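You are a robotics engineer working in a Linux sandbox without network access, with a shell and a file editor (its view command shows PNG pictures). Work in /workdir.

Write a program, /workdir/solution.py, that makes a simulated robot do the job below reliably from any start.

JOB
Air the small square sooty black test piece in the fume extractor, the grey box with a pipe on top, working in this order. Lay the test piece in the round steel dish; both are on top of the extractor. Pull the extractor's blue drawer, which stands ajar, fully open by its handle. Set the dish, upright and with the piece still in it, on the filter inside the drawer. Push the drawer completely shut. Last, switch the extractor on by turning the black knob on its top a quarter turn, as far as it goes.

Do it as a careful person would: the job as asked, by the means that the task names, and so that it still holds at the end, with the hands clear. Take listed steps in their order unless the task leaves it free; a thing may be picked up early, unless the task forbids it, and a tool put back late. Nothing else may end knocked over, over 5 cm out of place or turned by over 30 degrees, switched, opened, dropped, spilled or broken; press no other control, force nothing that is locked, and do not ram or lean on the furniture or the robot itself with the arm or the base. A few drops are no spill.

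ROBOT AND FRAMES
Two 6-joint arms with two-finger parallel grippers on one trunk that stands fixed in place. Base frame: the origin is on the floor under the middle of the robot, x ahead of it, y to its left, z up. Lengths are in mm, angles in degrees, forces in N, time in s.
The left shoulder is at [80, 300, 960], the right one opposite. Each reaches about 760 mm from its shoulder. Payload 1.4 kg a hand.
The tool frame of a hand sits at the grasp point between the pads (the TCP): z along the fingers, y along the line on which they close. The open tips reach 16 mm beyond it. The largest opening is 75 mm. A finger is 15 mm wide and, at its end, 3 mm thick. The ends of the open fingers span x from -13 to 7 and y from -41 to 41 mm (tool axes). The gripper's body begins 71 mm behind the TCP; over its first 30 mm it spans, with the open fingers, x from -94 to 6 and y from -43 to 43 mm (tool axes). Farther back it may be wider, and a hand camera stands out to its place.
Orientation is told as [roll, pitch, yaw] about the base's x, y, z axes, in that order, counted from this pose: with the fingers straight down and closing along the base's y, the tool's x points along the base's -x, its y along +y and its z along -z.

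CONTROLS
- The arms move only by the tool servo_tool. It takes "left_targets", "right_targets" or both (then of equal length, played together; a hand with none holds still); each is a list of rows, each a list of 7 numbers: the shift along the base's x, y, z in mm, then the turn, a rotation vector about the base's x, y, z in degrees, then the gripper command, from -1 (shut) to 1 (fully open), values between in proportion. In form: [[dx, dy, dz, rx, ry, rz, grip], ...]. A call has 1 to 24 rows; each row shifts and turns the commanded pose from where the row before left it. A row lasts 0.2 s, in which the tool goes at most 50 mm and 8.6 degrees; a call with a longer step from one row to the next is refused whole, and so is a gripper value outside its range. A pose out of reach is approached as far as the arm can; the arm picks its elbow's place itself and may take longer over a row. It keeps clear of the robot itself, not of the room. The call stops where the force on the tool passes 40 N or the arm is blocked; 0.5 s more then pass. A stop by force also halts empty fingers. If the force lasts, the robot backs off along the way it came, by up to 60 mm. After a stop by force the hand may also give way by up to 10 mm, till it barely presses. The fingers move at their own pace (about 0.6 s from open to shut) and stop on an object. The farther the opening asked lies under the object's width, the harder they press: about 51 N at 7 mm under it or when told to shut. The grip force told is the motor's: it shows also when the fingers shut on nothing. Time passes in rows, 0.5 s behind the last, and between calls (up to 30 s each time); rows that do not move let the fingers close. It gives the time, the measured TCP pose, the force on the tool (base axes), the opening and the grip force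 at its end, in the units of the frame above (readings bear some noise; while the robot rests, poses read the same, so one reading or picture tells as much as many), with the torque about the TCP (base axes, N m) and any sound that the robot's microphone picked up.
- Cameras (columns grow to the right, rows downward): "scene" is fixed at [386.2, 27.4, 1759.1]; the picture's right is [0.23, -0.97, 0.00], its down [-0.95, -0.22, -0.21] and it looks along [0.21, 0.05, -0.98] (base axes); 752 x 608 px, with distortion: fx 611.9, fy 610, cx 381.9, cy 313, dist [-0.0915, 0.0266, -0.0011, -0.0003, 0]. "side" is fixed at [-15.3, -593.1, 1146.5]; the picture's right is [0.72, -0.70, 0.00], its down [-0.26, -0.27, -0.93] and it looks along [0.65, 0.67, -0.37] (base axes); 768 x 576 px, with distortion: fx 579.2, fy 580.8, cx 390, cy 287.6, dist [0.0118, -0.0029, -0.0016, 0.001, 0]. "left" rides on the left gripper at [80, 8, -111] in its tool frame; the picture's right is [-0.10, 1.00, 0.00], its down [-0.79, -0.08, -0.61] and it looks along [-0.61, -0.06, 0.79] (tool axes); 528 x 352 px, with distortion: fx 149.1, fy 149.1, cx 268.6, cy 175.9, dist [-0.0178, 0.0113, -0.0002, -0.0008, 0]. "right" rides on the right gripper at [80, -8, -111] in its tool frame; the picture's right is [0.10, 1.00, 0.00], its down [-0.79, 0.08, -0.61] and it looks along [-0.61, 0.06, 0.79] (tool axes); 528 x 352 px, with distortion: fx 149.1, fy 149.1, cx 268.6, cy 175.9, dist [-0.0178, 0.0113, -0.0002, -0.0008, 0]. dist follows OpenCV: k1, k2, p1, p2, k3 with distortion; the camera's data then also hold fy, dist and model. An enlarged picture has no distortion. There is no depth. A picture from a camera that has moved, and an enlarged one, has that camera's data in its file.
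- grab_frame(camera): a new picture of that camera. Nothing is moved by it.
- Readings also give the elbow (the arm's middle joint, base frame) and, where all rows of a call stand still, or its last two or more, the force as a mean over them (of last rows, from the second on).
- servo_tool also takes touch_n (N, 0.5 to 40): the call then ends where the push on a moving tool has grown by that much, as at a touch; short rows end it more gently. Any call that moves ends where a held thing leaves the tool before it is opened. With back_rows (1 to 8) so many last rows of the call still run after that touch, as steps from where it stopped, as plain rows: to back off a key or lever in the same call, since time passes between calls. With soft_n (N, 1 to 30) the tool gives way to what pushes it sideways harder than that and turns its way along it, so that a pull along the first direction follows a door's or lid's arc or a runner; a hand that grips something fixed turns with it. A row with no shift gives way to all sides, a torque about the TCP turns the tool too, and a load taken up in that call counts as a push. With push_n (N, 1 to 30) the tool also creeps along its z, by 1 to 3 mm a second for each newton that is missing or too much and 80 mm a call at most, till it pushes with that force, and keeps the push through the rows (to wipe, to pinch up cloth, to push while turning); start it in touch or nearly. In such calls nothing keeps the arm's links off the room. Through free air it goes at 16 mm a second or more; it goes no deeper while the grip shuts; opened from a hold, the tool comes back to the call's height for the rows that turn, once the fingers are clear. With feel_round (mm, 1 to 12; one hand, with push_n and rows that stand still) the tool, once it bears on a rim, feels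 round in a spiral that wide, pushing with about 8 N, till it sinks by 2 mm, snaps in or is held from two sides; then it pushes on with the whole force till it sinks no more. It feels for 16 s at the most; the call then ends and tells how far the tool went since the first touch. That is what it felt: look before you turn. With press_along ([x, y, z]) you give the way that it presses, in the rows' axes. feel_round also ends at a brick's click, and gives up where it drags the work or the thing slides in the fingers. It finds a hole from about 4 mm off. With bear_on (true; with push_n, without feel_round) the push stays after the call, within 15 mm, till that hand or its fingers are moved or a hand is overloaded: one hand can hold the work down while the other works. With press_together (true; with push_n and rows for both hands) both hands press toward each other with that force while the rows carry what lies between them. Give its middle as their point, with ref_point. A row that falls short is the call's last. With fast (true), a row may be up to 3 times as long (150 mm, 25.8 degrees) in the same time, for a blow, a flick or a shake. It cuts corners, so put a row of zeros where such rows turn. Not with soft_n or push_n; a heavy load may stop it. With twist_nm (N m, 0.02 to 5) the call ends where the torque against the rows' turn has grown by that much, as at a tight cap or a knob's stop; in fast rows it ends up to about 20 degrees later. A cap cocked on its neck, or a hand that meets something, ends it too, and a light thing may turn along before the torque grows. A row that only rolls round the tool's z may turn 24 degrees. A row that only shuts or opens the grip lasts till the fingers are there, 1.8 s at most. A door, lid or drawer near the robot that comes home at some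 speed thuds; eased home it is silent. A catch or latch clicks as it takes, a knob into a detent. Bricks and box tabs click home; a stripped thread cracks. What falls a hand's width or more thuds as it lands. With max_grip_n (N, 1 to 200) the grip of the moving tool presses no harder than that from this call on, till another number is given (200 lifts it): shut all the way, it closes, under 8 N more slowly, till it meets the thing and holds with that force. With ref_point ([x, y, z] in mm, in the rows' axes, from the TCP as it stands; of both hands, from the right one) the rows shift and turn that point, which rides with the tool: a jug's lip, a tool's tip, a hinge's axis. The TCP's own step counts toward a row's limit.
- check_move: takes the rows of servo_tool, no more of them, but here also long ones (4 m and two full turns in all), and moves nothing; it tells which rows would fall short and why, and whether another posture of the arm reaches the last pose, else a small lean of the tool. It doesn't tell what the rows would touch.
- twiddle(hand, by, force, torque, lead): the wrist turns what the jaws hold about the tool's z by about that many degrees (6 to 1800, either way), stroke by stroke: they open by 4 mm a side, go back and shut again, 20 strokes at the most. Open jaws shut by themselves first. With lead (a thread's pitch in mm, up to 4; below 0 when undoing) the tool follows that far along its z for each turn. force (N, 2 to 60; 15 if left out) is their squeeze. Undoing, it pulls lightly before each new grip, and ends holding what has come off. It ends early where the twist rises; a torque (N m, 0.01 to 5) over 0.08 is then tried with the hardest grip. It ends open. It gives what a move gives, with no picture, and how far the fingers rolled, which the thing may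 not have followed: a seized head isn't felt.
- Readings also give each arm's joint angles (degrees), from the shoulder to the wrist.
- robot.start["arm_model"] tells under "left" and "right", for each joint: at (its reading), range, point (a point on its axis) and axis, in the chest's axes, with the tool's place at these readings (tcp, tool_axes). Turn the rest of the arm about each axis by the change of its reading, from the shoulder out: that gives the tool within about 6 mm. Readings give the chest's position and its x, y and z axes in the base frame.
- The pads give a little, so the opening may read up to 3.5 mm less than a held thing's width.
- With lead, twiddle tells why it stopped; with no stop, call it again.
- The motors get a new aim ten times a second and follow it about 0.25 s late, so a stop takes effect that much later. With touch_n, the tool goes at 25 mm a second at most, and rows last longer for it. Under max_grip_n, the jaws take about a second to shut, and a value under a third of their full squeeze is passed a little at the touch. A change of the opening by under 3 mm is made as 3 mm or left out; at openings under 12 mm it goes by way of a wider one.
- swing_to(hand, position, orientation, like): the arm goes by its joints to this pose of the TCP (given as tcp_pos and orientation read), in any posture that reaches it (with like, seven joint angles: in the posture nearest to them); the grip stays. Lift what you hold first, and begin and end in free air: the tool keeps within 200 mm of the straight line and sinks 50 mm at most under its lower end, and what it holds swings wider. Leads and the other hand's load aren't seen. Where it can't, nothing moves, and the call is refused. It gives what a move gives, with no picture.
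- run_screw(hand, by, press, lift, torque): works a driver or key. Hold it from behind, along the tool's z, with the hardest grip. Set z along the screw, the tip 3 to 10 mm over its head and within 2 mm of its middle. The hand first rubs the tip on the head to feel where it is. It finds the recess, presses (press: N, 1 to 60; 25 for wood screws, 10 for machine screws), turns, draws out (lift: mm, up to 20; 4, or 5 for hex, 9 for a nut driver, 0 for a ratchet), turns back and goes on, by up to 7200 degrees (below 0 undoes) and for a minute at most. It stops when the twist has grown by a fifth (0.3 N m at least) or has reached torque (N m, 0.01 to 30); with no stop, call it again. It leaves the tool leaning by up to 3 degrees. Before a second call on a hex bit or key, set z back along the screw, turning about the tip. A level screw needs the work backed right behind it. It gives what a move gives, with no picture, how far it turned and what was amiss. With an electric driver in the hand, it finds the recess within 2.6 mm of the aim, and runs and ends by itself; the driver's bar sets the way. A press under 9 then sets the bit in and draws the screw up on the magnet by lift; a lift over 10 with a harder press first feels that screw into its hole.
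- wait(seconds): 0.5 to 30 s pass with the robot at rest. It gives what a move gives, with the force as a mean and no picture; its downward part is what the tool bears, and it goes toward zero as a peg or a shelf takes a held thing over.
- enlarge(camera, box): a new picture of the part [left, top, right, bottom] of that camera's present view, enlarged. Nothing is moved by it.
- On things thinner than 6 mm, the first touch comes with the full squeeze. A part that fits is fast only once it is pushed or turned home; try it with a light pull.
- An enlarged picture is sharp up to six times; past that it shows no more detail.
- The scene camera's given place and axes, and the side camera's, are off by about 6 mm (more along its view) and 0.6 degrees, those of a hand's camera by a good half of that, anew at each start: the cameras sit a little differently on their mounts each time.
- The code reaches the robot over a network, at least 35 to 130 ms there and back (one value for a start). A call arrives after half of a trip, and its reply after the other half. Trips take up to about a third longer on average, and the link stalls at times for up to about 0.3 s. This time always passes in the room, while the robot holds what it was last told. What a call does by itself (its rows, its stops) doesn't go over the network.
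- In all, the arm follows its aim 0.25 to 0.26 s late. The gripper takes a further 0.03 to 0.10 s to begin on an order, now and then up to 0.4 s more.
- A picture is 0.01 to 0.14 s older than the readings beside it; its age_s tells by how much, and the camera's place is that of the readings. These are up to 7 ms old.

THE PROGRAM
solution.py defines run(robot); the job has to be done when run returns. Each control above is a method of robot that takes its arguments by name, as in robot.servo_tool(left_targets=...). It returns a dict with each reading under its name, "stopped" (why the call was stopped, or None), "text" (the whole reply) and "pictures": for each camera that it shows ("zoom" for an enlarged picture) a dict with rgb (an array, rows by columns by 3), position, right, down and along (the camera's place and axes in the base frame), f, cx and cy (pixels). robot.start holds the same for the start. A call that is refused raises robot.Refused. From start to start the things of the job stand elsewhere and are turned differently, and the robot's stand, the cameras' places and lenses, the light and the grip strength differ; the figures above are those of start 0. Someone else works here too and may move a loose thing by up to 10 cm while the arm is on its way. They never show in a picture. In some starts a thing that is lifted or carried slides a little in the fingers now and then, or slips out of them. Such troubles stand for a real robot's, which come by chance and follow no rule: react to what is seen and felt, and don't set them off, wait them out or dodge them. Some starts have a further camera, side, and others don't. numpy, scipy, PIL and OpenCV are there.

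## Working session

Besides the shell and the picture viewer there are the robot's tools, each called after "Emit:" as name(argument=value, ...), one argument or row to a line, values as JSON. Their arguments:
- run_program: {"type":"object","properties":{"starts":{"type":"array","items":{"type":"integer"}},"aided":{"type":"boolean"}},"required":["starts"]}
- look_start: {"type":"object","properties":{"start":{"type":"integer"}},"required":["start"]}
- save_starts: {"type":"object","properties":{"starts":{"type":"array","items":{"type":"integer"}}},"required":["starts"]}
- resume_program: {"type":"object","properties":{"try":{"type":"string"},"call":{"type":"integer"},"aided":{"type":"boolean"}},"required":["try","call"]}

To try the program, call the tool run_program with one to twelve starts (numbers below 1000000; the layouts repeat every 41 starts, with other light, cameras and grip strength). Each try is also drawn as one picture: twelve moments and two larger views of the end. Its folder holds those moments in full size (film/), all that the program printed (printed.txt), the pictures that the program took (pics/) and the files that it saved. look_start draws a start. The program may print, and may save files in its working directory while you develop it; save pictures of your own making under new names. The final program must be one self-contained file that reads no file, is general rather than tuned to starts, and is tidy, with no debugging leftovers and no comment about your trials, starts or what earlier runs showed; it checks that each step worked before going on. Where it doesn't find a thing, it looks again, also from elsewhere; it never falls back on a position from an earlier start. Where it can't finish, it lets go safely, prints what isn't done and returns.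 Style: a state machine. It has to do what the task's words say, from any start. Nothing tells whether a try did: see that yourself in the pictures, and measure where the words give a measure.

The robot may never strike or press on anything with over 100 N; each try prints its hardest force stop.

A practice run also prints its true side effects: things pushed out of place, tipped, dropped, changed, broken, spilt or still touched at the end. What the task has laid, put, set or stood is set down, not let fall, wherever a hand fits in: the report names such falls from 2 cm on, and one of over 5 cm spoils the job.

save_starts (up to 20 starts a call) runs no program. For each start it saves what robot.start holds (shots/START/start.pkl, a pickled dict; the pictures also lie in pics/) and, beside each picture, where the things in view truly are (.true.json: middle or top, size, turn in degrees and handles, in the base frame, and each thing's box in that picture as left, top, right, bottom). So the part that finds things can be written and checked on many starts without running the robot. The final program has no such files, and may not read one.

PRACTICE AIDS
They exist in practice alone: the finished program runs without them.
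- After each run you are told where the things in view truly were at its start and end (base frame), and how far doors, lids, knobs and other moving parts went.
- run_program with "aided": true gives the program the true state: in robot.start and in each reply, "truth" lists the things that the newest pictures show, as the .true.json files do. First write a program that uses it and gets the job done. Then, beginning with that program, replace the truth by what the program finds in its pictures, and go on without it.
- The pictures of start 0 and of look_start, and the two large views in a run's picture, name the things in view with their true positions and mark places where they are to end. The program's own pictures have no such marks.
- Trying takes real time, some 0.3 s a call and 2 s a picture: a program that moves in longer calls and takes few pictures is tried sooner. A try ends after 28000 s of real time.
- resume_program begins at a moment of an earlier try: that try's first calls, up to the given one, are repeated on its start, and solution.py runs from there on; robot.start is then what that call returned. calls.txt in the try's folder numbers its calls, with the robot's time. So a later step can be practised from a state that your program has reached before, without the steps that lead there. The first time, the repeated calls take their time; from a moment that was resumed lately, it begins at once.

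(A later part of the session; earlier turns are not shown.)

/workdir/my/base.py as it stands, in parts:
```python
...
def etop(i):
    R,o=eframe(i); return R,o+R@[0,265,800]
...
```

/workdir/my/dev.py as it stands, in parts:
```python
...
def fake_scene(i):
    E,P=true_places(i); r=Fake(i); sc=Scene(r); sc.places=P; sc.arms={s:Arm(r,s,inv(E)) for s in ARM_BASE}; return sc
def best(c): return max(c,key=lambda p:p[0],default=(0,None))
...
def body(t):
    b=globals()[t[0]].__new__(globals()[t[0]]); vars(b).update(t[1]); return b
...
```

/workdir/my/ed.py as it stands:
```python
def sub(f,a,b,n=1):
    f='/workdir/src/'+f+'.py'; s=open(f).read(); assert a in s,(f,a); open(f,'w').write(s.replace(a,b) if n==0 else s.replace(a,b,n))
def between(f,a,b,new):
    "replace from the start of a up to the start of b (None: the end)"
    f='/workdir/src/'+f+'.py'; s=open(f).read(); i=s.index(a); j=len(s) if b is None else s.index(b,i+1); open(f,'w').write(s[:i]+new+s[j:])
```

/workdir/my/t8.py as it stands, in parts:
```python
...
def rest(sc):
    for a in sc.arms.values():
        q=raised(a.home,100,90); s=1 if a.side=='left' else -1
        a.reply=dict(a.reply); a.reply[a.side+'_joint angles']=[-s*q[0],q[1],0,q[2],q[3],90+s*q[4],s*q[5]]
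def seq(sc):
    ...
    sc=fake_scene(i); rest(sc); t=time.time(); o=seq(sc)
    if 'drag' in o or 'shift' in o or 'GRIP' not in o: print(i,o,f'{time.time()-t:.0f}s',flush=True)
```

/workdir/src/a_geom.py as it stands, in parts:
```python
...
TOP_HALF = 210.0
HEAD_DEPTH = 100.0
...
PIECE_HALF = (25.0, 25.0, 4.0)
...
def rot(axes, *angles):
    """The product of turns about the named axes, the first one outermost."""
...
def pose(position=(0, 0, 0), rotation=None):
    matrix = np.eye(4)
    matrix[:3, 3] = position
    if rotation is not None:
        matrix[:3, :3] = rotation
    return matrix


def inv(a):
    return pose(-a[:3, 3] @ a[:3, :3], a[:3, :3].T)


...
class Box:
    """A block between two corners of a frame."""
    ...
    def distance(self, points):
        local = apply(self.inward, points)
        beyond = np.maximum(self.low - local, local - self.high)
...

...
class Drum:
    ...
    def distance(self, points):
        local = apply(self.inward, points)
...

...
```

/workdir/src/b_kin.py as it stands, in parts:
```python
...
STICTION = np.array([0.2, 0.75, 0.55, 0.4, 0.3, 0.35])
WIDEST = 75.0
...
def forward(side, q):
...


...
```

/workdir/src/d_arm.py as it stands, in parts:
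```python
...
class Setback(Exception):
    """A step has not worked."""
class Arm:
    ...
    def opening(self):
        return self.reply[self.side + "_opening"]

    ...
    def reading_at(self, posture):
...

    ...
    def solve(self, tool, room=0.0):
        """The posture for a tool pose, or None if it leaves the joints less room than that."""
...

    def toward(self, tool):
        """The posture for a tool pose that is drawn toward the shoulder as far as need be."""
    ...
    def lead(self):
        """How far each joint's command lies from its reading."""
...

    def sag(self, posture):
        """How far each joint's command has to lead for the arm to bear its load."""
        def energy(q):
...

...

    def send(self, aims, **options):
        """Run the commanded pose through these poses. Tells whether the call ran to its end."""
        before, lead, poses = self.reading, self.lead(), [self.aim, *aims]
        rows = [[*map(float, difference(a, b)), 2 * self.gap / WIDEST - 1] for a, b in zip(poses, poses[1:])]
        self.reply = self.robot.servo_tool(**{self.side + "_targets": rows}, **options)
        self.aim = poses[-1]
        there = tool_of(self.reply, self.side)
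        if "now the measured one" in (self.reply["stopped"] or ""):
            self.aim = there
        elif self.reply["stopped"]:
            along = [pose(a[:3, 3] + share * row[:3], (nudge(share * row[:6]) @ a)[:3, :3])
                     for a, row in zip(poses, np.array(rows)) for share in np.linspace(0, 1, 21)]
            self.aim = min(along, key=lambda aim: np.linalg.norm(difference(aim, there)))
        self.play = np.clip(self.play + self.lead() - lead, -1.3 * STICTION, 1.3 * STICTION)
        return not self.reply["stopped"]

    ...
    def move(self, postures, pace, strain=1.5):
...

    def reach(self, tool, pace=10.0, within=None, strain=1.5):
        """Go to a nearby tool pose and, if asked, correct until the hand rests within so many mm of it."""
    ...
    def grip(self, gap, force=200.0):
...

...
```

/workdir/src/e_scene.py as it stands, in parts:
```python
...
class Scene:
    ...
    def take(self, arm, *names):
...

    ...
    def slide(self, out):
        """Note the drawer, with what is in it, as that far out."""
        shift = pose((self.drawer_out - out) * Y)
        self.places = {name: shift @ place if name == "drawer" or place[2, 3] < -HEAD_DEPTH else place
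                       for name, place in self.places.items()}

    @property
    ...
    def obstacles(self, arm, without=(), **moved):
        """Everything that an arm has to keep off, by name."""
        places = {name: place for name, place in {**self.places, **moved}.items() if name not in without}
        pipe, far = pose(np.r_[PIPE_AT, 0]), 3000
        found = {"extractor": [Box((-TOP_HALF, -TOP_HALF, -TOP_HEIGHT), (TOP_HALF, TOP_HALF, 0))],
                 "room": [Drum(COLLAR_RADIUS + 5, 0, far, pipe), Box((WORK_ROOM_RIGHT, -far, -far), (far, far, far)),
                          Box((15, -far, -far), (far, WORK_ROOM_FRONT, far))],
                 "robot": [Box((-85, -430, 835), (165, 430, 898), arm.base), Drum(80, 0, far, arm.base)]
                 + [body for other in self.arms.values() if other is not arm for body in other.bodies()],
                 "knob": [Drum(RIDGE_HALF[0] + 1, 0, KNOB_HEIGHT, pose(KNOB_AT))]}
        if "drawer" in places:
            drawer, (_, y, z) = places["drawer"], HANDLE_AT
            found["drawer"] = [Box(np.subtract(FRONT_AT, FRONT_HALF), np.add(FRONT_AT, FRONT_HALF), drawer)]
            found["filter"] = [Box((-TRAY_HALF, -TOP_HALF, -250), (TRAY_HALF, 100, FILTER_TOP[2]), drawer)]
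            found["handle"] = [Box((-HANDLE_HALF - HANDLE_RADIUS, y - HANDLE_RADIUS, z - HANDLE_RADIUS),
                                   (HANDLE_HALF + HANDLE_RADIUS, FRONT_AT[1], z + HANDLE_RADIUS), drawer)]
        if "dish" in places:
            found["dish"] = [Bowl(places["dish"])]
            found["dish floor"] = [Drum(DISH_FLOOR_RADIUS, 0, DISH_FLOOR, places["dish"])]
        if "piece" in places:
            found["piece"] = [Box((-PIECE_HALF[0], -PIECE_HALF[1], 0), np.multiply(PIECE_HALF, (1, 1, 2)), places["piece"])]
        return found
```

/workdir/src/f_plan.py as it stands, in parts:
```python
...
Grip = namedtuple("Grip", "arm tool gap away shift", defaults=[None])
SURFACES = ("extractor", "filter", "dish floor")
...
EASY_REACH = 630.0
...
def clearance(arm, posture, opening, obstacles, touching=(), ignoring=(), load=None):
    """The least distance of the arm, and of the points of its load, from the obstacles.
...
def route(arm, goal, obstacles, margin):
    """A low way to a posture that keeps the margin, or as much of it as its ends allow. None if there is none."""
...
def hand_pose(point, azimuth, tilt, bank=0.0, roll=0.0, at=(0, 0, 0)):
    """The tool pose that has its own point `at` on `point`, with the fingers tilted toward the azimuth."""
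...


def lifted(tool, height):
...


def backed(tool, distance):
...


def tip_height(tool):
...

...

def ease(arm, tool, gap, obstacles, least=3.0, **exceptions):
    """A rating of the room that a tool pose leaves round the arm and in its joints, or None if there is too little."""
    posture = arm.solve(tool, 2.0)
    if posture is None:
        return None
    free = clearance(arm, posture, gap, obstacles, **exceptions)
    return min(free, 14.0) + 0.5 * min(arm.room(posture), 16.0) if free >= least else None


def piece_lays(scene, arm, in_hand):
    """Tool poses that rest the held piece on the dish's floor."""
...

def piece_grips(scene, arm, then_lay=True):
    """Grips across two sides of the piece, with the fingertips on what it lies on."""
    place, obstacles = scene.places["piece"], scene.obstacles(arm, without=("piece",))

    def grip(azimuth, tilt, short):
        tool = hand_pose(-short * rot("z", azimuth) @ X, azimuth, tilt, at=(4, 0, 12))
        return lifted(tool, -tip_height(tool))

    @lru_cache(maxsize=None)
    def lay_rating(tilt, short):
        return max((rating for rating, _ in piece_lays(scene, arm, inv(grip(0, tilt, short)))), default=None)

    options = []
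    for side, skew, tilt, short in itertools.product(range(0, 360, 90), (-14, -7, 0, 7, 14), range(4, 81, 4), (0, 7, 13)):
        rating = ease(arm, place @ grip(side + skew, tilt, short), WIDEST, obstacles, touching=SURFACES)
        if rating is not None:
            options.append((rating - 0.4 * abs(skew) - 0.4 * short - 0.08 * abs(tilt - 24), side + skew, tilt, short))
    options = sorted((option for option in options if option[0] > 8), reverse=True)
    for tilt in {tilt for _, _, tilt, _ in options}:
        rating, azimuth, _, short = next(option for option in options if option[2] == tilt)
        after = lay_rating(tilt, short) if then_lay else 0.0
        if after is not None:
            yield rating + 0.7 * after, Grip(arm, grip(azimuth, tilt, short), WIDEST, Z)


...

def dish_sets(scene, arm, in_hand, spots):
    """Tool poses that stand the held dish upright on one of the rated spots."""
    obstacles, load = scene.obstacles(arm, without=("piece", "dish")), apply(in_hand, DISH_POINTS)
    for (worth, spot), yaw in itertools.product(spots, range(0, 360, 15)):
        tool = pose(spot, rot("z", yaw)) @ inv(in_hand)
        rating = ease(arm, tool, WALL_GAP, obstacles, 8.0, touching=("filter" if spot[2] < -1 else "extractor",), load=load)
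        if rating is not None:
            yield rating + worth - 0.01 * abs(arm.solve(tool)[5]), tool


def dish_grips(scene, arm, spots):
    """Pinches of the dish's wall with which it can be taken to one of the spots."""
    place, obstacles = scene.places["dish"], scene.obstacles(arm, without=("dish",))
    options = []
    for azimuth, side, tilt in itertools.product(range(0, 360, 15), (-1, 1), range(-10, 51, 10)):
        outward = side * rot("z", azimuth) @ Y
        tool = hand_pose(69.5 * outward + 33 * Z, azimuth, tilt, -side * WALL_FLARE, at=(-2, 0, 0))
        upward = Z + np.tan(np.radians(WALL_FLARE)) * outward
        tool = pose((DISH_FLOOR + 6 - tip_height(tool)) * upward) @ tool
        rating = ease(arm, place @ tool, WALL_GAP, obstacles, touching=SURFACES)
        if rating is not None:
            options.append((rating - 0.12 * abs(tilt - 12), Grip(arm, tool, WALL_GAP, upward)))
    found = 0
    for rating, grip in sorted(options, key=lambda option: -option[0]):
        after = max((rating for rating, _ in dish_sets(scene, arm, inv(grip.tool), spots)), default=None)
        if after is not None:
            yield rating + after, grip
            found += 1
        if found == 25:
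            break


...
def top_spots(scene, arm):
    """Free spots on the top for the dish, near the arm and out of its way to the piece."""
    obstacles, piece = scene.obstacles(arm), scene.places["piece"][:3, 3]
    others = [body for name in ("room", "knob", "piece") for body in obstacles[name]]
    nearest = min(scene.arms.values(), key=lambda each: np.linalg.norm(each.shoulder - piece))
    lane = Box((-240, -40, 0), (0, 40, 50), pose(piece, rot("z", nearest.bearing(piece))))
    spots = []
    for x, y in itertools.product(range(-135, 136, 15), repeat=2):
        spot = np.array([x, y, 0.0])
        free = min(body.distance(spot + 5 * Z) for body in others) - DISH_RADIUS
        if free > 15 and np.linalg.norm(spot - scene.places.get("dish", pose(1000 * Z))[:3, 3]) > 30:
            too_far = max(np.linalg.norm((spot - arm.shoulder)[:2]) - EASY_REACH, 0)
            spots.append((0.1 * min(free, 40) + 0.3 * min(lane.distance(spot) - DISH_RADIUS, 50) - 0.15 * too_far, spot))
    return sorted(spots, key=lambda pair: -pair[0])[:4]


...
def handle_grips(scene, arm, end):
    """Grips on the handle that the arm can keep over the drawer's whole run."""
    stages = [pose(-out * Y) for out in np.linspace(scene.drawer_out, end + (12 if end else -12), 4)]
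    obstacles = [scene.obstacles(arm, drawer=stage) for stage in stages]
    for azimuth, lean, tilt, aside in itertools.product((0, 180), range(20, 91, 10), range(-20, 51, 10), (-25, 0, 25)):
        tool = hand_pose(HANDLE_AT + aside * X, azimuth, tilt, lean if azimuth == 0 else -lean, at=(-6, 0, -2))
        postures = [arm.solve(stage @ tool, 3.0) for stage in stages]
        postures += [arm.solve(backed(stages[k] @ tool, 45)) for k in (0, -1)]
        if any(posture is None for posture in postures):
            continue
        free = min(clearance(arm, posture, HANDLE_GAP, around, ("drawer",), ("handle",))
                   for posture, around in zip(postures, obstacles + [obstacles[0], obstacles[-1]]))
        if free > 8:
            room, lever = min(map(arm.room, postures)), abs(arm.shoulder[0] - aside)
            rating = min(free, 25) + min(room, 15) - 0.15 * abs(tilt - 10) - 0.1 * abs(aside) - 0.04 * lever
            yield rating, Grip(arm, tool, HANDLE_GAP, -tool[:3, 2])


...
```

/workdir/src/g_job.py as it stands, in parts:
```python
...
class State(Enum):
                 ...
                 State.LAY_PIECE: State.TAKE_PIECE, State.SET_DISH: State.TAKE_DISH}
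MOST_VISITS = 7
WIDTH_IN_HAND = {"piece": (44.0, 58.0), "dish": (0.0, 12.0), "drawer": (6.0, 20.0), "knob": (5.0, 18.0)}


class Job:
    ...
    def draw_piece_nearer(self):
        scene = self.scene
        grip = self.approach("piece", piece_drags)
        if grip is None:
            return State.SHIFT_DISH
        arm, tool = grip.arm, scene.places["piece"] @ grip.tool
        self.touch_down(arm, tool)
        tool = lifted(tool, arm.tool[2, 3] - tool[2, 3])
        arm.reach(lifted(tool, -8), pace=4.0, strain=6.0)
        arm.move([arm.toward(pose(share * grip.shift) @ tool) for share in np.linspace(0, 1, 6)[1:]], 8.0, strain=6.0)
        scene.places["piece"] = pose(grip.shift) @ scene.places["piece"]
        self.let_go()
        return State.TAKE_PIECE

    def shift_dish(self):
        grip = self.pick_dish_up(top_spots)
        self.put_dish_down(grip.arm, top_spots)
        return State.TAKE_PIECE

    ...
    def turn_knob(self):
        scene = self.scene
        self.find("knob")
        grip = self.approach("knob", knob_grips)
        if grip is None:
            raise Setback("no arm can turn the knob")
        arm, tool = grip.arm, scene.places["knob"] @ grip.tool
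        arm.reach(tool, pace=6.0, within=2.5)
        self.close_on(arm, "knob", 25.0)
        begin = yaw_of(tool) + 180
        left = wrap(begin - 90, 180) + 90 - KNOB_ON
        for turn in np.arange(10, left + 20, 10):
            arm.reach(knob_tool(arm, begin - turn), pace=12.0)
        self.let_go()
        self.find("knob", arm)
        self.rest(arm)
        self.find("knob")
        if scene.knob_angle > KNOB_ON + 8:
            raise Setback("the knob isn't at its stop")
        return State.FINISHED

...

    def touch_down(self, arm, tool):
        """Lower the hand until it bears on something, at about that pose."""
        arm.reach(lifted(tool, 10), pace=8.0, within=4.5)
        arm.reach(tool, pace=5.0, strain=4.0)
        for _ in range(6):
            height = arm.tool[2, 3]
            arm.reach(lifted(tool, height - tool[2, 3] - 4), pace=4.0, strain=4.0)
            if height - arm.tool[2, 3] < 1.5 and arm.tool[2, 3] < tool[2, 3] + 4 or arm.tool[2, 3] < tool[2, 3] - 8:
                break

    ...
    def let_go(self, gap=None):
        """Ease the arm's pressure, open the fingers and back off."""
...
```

```bash
cd /workdir/my && python3 - <<'E'
from ed import *
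sub('e_scene','Box((-85, -430, 835), (165, 430, 898), arm.base)','Box((-85, -428, 792), (160, 428, 898), arm.base)')
sub('d_arm','''        self.play = np.clip(self.play + self.lead() - lead, -1.3 * STICTION, 1.3 * STICTION)
''','''        if "as far as the arm can" in self.reply["text"]:
            self.play = np.clip(self.reading - before, -STICTION, STICTION)
            self.aim = forward(self.side, self.reading + self.play + self.sag(self.reading))
        else:
            self.play = np.clip(self.play + self.lead() - lead, -1.3 * STICTION, 1.3 * STICTION)
''')
sub('f_plan','''    obstacles = [scene.obstacles(arm, drawer=stage) for stage in stages]''','''    obstacles = [scene.obstacles(arm, scene.in_drawer, drawer=stage) for stage in stages]''')
sub('e_scene','''        self.places = {name: shift @ place if name == "drawer" or place[2, 3] < -HEAD_DEPTH else place
                       for name, place in self.places.items()}
''','''        for name in ("drawer", *self.in_drawer):
            self.places[name] = shift @ self.places[name]

    @property
    def in_drawer(self):
        return [name for name, place in self.places.items() if place[2, 3] < -HEAD_DEPTH]
''')
between('f_plan','def piece_grips(','def dish_sets(','''def piece_tool(azimuth, tilt, short):
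    """The tool pose astride the piece, short of its middle by that much, with the fingertips on what it lies on."""
    tool = hand_pose(-short * rot("z", azimuth) @ X, azimuth, tilt, at=(4, 0, 12))
    return lifted(tool, -tip_height(tool))


def piece_grips(scene, arm, then_lay=True):
    """Grips that are sure enough to carry the piece and, if asked, let it be laid in the dish."""
    place, obstacles = scene.places["piece"], scene.obstacles(arm, without=("piece",))
    for tilt in range(4, 69, 4):
        options = []
        for side, skew, short in itertools.product(range(0, 360, 90), (-14, -7, 0, 7, 14), (0, 5, 10)):
            tool = piece_tool(side + skew, tilt, short)
            rating = ease(arm, place @ tool, WIDEST, obstacles, 5.0, touching=SURFACES)
            if rating is not None:
                options.append((rating - 0.4 * abs(skew) - 0.5 * short - 0.08 * abs(tilt - 24), tool))
        if options:
            rating, tool = max(options, key=lambda option: option[0])
            after = max((lay for lay, _ in piece_lays(scene, arm, inv(tool))), default=None) if then_lay else 0.0
            if after is not None:
                yield rating + 0.7 * after, Grip(arm, tool, WIDEST, Z)


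def piece_drags(scene, arm):
    """Pinches of the piece's near end, each with a shift over the top that makes it easier to take."""
    place, obstacles = scene.places["piece"], scene.obstacles(arm, without=("piece",))
    middle, bearing = place[:3, 3], arm.bearing(place[:3, 3])
    others = [body for name in ("room", "knob", "dish") for body in obstacles[name]]

    def free(point):
        return min(TOP_HALF - np.abs(point[:2]).max(), *(body.distance(point + 5 * Z) - 15 for body in others))

    pinches, shifts = [], []
    for side, skew in itertools.product(range(0, 360, 90), range(-30, 31, 5)):
        corner = np.sqrt(2) * PIECE_HALF[0] * np.sin(np.radians(45 - abs(skew)))
        for tilt, bite in itertools.product((*range(10, 40, 10), *range(40, 81, 2)), (2, 5, 8, 12)):
            tool = piece_tool(side + skew, tilt, max(corner - bite, 0))
            rating = ease(arm, place @ tool, WIDEST, obstacles, 2.0, touching=SURFACES)
            if rating is not None:
                pinches.append((0.8 * rating + bite - 0.1 * abs(skew) - 0.05 * tilt, tool))
    for swing, length in itertools.product(range(-80, 81, 10), range(20, 121, 10)) if pinches else ():
        shift = -length * rot("z", bearing + swing) @ X
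        if all(free(point) >= min(free(middle) - 1, 40) for point in np.linspace(middle, middle + shift, 8)):
            too_far = max(np.linalg.norm((middle + shift - arm.shoulder)[:2]) - EASY_REACH, 0)
            shifts.append((min(free(middle + shift), 70) - too_far - 0.1 * length, shift))
    for (rating, tool), (worth, shift) in itertools.product(leading(pinches, 4), leading(shifts, 40)):
        stages = (pose(share * shift + 4 * Z) @ place @ tool for share in (0.25, 0.5, 0.75, 1))
        if all(ease(arm, stage, WIDEST, obstacles, 2.0, touching=SURFACES) is not None for stage in stages):
            yield rating + 0.2 * worth, Grip(arm, tool, WIDEST, Z, shift)


''')
sub('f_plan','''def ease(''','''def leading(candidates, count=None):
    return sorted(candidates, key=lambda pair: -pair[0])[:count]


def ease(''')
sub('f_plan','sorted(options, key=lambda option: -option[0])','leading(options)')
sub('f_plan','sorted(spots, key=lambda pair: -pair[0])[:4]','leading(spots, 4)')
sub('f_plan','posture = arm.solve(tool, 2.0)\n    if posture is None:\n        return None','posture = arm.solve(tool)\n    if posture is None:\n        return None')
between('g_job','''        arm, tool = grip.arm, scene.places["piece"] @ grip.tool
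        self.touch_down(arm, tool)''','    def shift_dish','''        arm, tool = grip.arm, scene.places["piece"] @ grip.tool
        self.touch_down(arm, tool)
        arm.grip(0.0, GENTLE_GRIP)
        if arm.opening < WIDTH_IN_HAND["piece"][0]:
            raise Setback("the fingers don't hold the piece")
        scene.take(arm, "piece")
        arm.move([arm.toward(pose(share * grip.shift + 4 * Z) @ tool) for share in np.linspace(0, 1, 6)], 8.0, strain=0.0)
        self.touch_down(arm, pose(grip.shift) @ tool, 4.0)
        self.let_go()
        return State.TAKE_PIECE

''')
sub('g_job','''    def touch_down(self, arm, tool):''','''    def touch_down(self, arm, tool, hover=10.0):''')
sub('g_job','arm.reach(lifted(tool, 10), pace=8.0, within=4.5)','arm.reach(lifted(tool, hover), pace=8.0, within=4.5)')
sub('g_job','"knob", 25.0)','"knob", GENTLE_GRIP)')
sub('g_job','MOST_VISITS = 7\n','MOST_VISITS = 7\nGENTLE_GRIP = 25.0\n')
E
cat > t10.py <<'E'
from t8 import *
def put(a,q):
    q=a.reading_at(q); s=1 if a.side=='left' else -1
    a.reply=dict(a.reply); a.reply[a.side+'_joint angles']=[-s*q[0],q[1],0,q[2],q[3],90+s*q[4],s*q[5]]; a.reply[a.side+'_opening']=36
seen=set()
for i in range(41):
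    key=tuple(np.round(etop(i)[1]/10))
    if key in seen: continue
    seen.add(key)
    if len(seen)%2!=int(sys.argv[1]): continue
    sc=fake_scene(i); rest(sc); t=time.time()
    r,g=best(c for a in sc.arms.values() for c in handle_grips(sc,a,300)); o=f"{i} {etop(i)[1][:2].round()} open {g and g.arm.side[0]} {r:.0f}"
    if g:
        a=g.arm; home=a.posture; sc.slide(300); q=a.toward(backed(sc.places['drawer']@g.tool,55)); put(a,q)
        w=route(a,home,sc.obstacles(a),25); o+=f" q{q.round()} free {clearance(a,q,36,sc.obstacles(a)):.0f} way {w and len(w)}"
    print(o,f'{time.time()-t:.0f}s',flush=True)
E
export OMP_NUM_THREADS=1 OPENBLAS_NUM_THREADS=1; ((python3 t8.py 0 20; python3 t10.py 0) > /tmp/o1 2>&1 & (python3 t8.py 20 41; python3 t10.py 1) > /tmp/o2 2>&1; wait); cat /tmp/o1 /tmp/o2
```

```text
1 P707[-107, 141] D612[-114, -6] drag t72 [-56. -23.] ->651 GRIP l 25 t48 13s
6 P722[-83, 87] D605[-122, -56] drag t76 [-79. -15.] ->654 GRIP l 33 t52 6s
10 P727[-89, 101] D670[-35, -75] drag t70 [-62. -79.] ->628 GRIP l 33 t48 10s
1 [743.  92.] open r 31 q[-23.  46. 151. -40.  23. -29.] free 31 way 2 6s
4 [672.  92.] open r 22 q[-44.  52. 144. -17.  40.  -1.] free 15 way None 22s
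12 [707. 127.] open r 27 q[-24.  46. 146. -23.  28. -24.] free 22 way 2 12s
22 [460. 640.] open l 21 q[-48.  81.  56.  50.  48.  40.] free 25 way 3 2s
32 [778.  57.] open r 29 q[-27.  46. 140. -27.  24. -25.] free 31 way 1 3s
28 P713[-69, 104] D669[-7, -90] drag t54 [-71. -56.] ->623 GRIP l 32 t44 8s
30 P734[-62, 130] D595[-125, -20] drag t72 [-99. -16.] ->649 GRIP l 33 t56 11s
35 P717[-5, 94] D614[-28, -66] drag t54 [-109.  -13.] ->624 GRIP l 36 t40 12s
37 P719[-37, 122] D624[-44, -67] shift[30, -135]676 shift[0, -120]650 shift[30, -135]676 shift[0, -120]650 shift[30, -135]676 FAIL 49s
0 [778. 127.] open r 31 q[-12.  47. 147. -40.  19. -40.] free 31 way 1 1s
3 [601.  92.] open r 13 q[-56.  55. 139.   7.  36.  22.] free 5 way None 6s
8 [707.  57.] open r 27 q[-37.  45. 148. -29.  28. -15.] free 23 way 2 4s
15 [510. 590.] open l 11 q[-48.  79.  60.  29.  47.  31.] free 20 way 3 1s
29 [743. 163.] open r 32 q[-10.  46. 147. -32.  24. -39.] free 33 way 3 1s
```

```bash
cd /workdir && ls && wc -l src/* && cat build.sh && cat src/a_geom.py src/b_kin.py
```

```text
__pycache__
build.sh
my
pics
runs
shots
solution.py
src
start0
  161 src/a_geom.py
  135 src/b_kin.py
  323 src/c_vision.py
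  179 src/d_arm.py
  199 src/e_scene.py
  298 src/f_plan.py
  340 src/g_job.py
   81 src/z_dev.py
 1716 total
#!/bin/bash
# build.sh [dev [experiment.py]]
cd /workdir; cat src/[a-y]_*.py > solution.py
[ -n "$2" ] && cat "$2" >> solution.py
[ "$1" = dev ] && cat src/z_dev.py >> solution.py
python3 -m py_compile solution.py
"""Air a test piece in a fume extractor.

Lengths are in mm and angles in degrees. A pose is a 4 x 4 matrix. Things are placed in the
extractor's frame: origin in the middle of its top, x to its right, y to its back, z up.
"""
import itertools
from collections import Counter, namedtuple
from enum import Enum, auto
from functools import lru_cache

import cv2
import numpy as np
from scipy.spatial.transform import Rotation

# ---------------------------------------------------------------------------- sizes of things

TOP_HEIGHT = 800.0
TOP_HALF = 210.0
HEAD_DEPTH = 100.0
HEAD_ROUNDING = 8.0
WORK_ROOM_RIGHT, WORK_ROOM_FRONT = 245.0, -775.0
PIPE_AT = (120.0, 120.0)
PIPE_RADIUS, COLLAR_RADIUS, COLLAR_HEIGHT = 39.5, 48.0, 40.0
DISPLAY_AT, DISPLAY_HALF = (20.0, -150.3, 0.3), (55.0, 15.7)
NOTICE_AT, NOTICE_HALF = (0.0, -210.7, -50.0), (100.0, 15.0)
KNOB_AT = (-130.0, -140.0, 0.0)
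KNOB_RADIUS, KNOB_FOOT, KNOB_HEIGHT, RIDGE_HALF = 15.7, 7.0, 25.0, (17.7, 5.0)
KNOB_OFF, KNOB_ON = 135.0, 45.0
FRONT_AT, FRONT_HALF = (0.0, -218.7, -175.0), (200.0, 7.0, 80.7)
HANDLE_AT, HANDLE_HALF, HANDLE_RADIUS = (0.0, -265.0, -170.0), 70.0, 6.0
DRAWER_TRAVEL = 300.0
TRAY_HALF = 175.0
FILTER_TOP, FILTER_HALF, FILTER_BED = (0.0, -60.5, -191.0), (132.0, 102.0), -195.0
PIECE_HALF = (25.0, 25.0, 4.0)
DISH_RADIUS, DISH_FOOT_RADIUS, DISH_HEIGHT, DISH_FLOOR = 74.2, 53.4, 42.3, 13.5
DISH_FLOOR_RADIUS, DISH_WALL_FOOT, DISH_WALL_TOP = 63.0, 62.0, 73.0
WEIGHT_OF = {"piece": 1.5, "dish": 1.6}

X, Y, Z = np.eye(3)


# ---------------------------------------------------------------------------------- geometry

def rot(axes, *angles):
    """The product of turns about the named axes, the first one outermost."""
    matrix = np.eye(3)
    for axis, angle in zip(axes, np.radians(angles)):
        i, j = {"x": (1, 2), "y": (2, 0), "z": (0, 1)}[axis]
        turn = np.eye(3)
        turn[i, i] = turn[j, j] = np.cos(angle)
        turn[j, i], turn[i, j] = np.sin(angle), -np.sin(angle)
        matrix = matrix @ turn
    return matrix


def pose(position=(0, 0, 0), rotation=None):
    matrix = np.eye(4)
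    matrix[:3, 3] = position
    if rotation is not None:
        matrix[:3, :3] = rotation
    return matrix


def inv(a):
    return pose(-a[:3, 3] @ a[:3, :3], a[:3, :3].T)


def apply(a, points):
    return np.asarray(points, float) @ a[:3, :3].T + a[:3, 3]


def nudge(six):
    """The pose given by a shift and a rotation vector."""
    return pose(six[:3], Rotation.from_rotvec(np.array(six[3:], float), degrees=True).as_matrix())


def difference(a, b):
    """The shift and the rotation vector that take pose a to pose b."""
    turn = Rotation.from_matrix(b[:3, :3] @ a[:3, :3].T).as_rotvec(degrees=True)
    return np.r_[b[:3, 3] - a[:3, 3], turn]


def yaw_of(a):
    return np.degrees(np.arctan2(a[1, 0], a[0, 0]))


def tilt_of(a):
    return np.degrees(np.arccos(np.clip(a[2, 2], -1, 1)))


def wrap(angle, period=360.0):
    return (angle + period / 2) % period - period / 2


def unit(v):
    return v / np.maximum(np.linalg.norm(v, axis=-1, keepdims=True), 1e-9)


class Box:
    """A block between two corners of a frame."""

    def __init__(self, low, high, frame=None):
        self.low, self.high = np.minimum(low, high).astype(float), np.maximum(low, high).astype(float)
        self.inward = np.eye(4) if frame is None else inv(frame)

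    def distance(self, points):
        local = apply(self.inward, points)
        beyond = np.maximum(self.low - local, local - self.high)
        return np.linalg.norm(np.maximum(beyond, 0), axis=-1) + np.minimum(beyond.max(-1), 0)

    def hides(self, eye, points, margin=0.0):
        start = apply(self.inward, eye)
        way = apply(self.inward, points) - start + 1e-9
        a, b = (self.low - margin - start) / way, (self.high + margin - start) / way
        return np.maximum(np.minimum(a, b).max(-1), 0) < np.minimum(np.maximum(a, b).min(-1), 1)


class Drum:
    """A cylinder round the z axis of a frame."""

    def __init__(self, radius, bottom, top, frame):
        self.radius, self.bottom, self.top, self.inward = radius, bottom, top, inv(frame)

    def distance(self, points):
        local = apply(self.inward, points)
        aside = np.hypot(local[..., 0], local[..., 1]) - self.radius
        above = np.maximum(self.bottom - local[..., 2], local[..., 2] - self.top)
        return np.hypot(np.maximum(aside, 0), np.maximum(above, 0)) + np.minimum(np.maximum(aside, above), 0)

    def hides(self, eye, points, margin=0.0):
        start = apply(self.inward, eye)
        way = apply(self.inward, points) - start + 1e-9
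        a, b = (self.bottom - margin - start[2]) / way[..., 2], (self.top + margin - start[2]) / way[..., 2]
        first, last = np.maximum(np.minimum(a, b), 0), np.minimum(np.maximum(a, b), 1)
        nearest = np.clip(-(way[..., :2] @ start[:2]) / (way[..., :2] ** 2).sum(-1), first, last)
        aside = np.linalg.norm(start[:2] + nearest[..., None] * way[..., :2], axis=-1)
        return (first < last) & (aside < self.radius + margin)


class Bowl(Drum):
    """The dish as a hollow body."""

    def __init__(self, frame):
        super().__init__(DISH_RADIUS + 2, 0, DISH_HEIGHT + 1, frame)

    def distance(self, points):
        local = apply(self.inward, points)
        foot = np.array([DISH_WALL_FOOT, 0.0])
        wall = np.array([DISH_WALL_TOP, DISH_HEIGHT - 2]) - foot
        offset = np.stack([np.hypot(local[..., 0], local[..., 1]), local[..., 2]], -1) - foot
        share = np.clip(offset @ wall / (wall @ wall), 0, 1)
        return np.linalg.norm(offset - share[..., None] * wall, axis=-1) - 2.5

    def hides(self, eye, points, margin=0.0):
        start, local = apply(self.inward, eye), apply(self.inward, points)
        share = (DISH_HEIGHT - start[2]) / (local[..., 2:] - start[2] - 1e-9)
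        mouth = (start + share * (local - start))[..., :2]
        within = np.maximum(np.linalg.norm(mouth, axis=-1), np.linalg.norm(local[..., :2], axis=-1)) < DISH_WALL_TOP - 3
        return super().hides(eye, points, margin) & ~(within & (local[..., 2] > 1) & (start[2] > DISH_HEIGHT))


# -------------------------------------------------------------------------------- kinematics

FINGERS_DOWN = np.diag([-1.0, 1.0, -1.0])
ARM_BASE = {"left": np.array([60.0, 300.0, 960.0]), "right": np.array([60.0, -300.0, 960.0])}
SHOULDER_OUT, UPPER_ARM, FOREARM, FOREARM_BEND, WRIST_LINK = 20.0, 264.0, 252.2, 13.75, 74.0
WRIST_IN_TOOL = np.array([-44.0, 0.0, -166.2])
JOINT_LOW = np.array([-140.0, -80.0, 30.0, -84.0, -80.0, -113.0])
JOINT_HIGH = np.array([140.0, 113.0, 168.0, 84.0, 80.0, 113.0])
GIVE = np.array([0.0, 0.04, 0.04, 0.45, 1.4, 0.0])
STIFFNESS = np.array([80.0, 80.0, 80.0, 10.0, 10.0, 10.0])
STICTION = np.array([0.2, 0.75, 0.55, 0.4, 0.3, 0.35])
WIDEST = 75.0
FINGER_BACK = ((39.4, 12.3), (44.2, -13.7), (60.0, -51.6), (61.0, -62.0))
FINGER_SLANT = ((-9.0, 36.2, 5.0), (-44.7, 38.7, -33.0))
SLIDE_EDGE = -60.0
TIP_CORNERS = np.array([(7.0, 0.0, 16.0), (0.0, 0.0, 16.0)])


def joints_of(reply, side):
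    """The six joint angles, signed alike for both arms."""
    j = reply[side + "_joint angles"]
    sign = 1 if side == "left" else -1
    return np.array([-sign * j[0], j[1], j[3], j[4], sign * (j[5] - 90), sign * j[6]])


def tool_of(reply, side):
    return pose(reply[side + "_tcp_pos"], rot("zyx", *reply[side + "_orientation"][::-1]) @ FINGERS_DOWN)


def skeleton(side, q):
    """Shoulder, elbow and the two wrist joints in the base frame."""
    heading = np.radians(q[0])
    slopes = np.radians([90, q[1], q[1] + q[2] - FOREARM_BEND, q[1] + q[2] + q[3]])
    links = np.c_[np.sin(slopes) * np.cos(heading), np.sin(slopes) * np.sin(heading), np.cos(slopes)]
    return ARM_BASE[side] + np.cumsum(links * np.c_[[SHOULDER_OUT, UPPER_ARM, FOREARM, WRIST_LINK]], axis=0)


def forward(side, q):
    rotation = rot("zyxz", q[0], q[1] + q[2] + q[3] - 180, q[4], q[5]) @ FINGERS_DOWN
    return pose(skeleton(side, q)[3] - rotation @ WRIST_IN_TOOL, rotation)


def fold(out, up, pitch):
    """Shoulder, elbow and wrist angles that bring the forearm's end there, or None beyond the arm's length."""
    cosine = (out ** 2 + up ** 2 - UPPER_ARM ** 2 - FOREARM ** 2) / (2 * UPPER_ARM * FOREARM)
    if abs(cosine) > 1:
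        return None
    bend = np.arccos(cosine)
    lean = np.degrees(np.arctan2(out, up) - np.arctan2(FOREARM * np.sin(bend), UPPER_ARM + FOREARM * cosine))
    elbow = np.degrees(bend) + FOREARM_BEND
    return np.array([lean, elbow, pitch + 180 - lean - elbow])


def extension(q):
    """How far out and up from the shoulder the forearm ends."""
    slopes = np.radians([q[1], q[1] + q[2] - FOREARM_BEND])
    return np.array([np.sin(slopes), np.cos(slopes)]) @ (UPPER_ARM, FOREARM)


def backward(side, tool):
    """Joint angles for a tool pose in the base frame, or None beyond the arm's length."""
    wrist = apply(tool, WRIST_IN_TOOL) - ARM_BASE[side]
    heading = np.degrees(np.arctan2(wrist[1], wrist[0]))
    m = rot("z", -heading) @ tool[:3, :3] @ FINGERS_DOWN
    pitch, sway, roll = np.arctan2(m[0, 2], m[2, 2]), -np.arcsin(np.clip(m[1, 2], -1, 1)), np.arctan2(m[1, 0], m[1, 1])
    middle = fold(np.hypot(wrist[0], wrist[1]) - SHOULDER_OUT + WRIST_LINK * np.sin(pitch),
                  wrist[2] + WRIST_LINK * np.cos(pitch), np.degrees(pitch))
    return None if middle is None else np.r_[heading, middle, np.degrees([sway, roll])]


def blend(a, b, share):
    """A posture between two others; what stands upright in the hand at both stays upright."""
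    ups = [rot("yxz", q[1:4].sum() - 180, q[4], q[5])[2] for q in (a, b)]
    heading, roll = (a + share * (b - a))[[0, 5]]
    up = rot("z", roll) @ unit(ups[0] + share * (ups[1] - ups[0]))
    middle = fold(*(extension(a) + share * (extension(b) - extension(a))), -np.degrees(np.arcsin(up[0])))
    return np.r_[heading, middle, np.degrees(np.arctan2(up[1], up[2])), roll]


def raised(q, height, retreat=0.0):
    """The posture with the hand that much higher, and drawn in at least as far as the arm's length demands."""
    out, up = extension(q)
    longest = max(np.hypot(out, up), 0.98 * (UPPER_ARM + FOREARM))
    up = np.clip(up + height, -0.8 * longest, 0.8 * longest)
    out = min(max(out - retreat, min(out, 220.0)), np.sqrt(longest ** 2 - up ** 2))
    return np.r_[q[0], fold(out, up, q[1:4].sum() - 180), q[4:]]


def droop(q):
    """How far the arm's weight bends it beyond what the joints read."""
    upper, fore, hand = np.sin(np.radians([q[1], q[1] + q[2] - FOREARM_BEND, q[1:4].sum()]))
    hanging, sway = -np.cos(np.radians(q[1:4].sum())), np.radians(q[4])
    wrist = (1.07 + 0.52 * np.cos(sway)) * hand
    elbow = 5.1 * fore + wrist
    return np.array([0, 8.5 * upper + elbow, elbow, wrist, -0.52 * hanging * np.sin(sway), 0]) * GIVE


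def joint_room(q):
    """How far the nearest joint is from the end of its useful range."""
    return -np.inf if q is None else min((q - JOINT_LOW).min(), (JOINT_HIGH - q).min())


def hand_boxes(tool, opening):
    boxes = [Box((-96, -44, -88), (8, 44, -54), tool), Box((-92, -29, -195), (-15, 29, -88), tool)]
    for sign in (-1, 1):
        for low, high, back, thick in ((-3, 16, -18, 6), (-25, -3, -38, 14), (-40, -25, -54, 19), (-66, -40, -96, 22)):
            boxes.append(Box((back, sign * opening / 2, low), (7, sign * (opening / 2 + thick), high), tool))
    return boxes


def arm_drums(side, q, base):
    points = apply(base, skeleton(side, q))
    drums = []
    for a, b, radius in zip(points, points[1:], (48, 48, 58)):
        frame = pose(a, Rotation.align_vectors([b - a], [Z])[0].as_matrix())
        drums.append(Drum(radius, -40, np.linalg.norm(b - a) + 40, frame))
    return drums


@lru_cache(maxsize=None)
def hand_points(side, opening):
    """Points on the hand's surface, camera included, in the tool's frame."""
    gap = opening / 2
    points = [(x, sign * (gap + y), z) for sign in (-1, 1)
              for z in (15.5, 8, 0, -8, -16, -24, -32, -42, -52, -63)
              for y in (0, np.interp(z, (-52, -14, 16), (23, 6.7, 2.5)))
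              for x in np.linspace(6.5, np.interp(z, (-52, -33, 16), (-90, -45, -4)), 4)]
    points += itertools.product((-94, -69, -44, -19, 6), (-43, -21, 0, 21, 43), (-62, -85))
    points += [(-44 + 30 * x, 30 * y, z) for x, y in ((1, 0), (-1.6, 0), (0, 1), (0, -1)) for z in (-110, -145, -185)]
    camera = pose((87.5, 9 if side == "left" else -9, -120.5), rot("y", -37.6))
    points += list(apply(camera, list(itertools.product((-11.5, 11.5), repeat=3))))
    points += [(x, 0, -116) for x in (0, 20, 40, 60)]
    return np.array(points)
```

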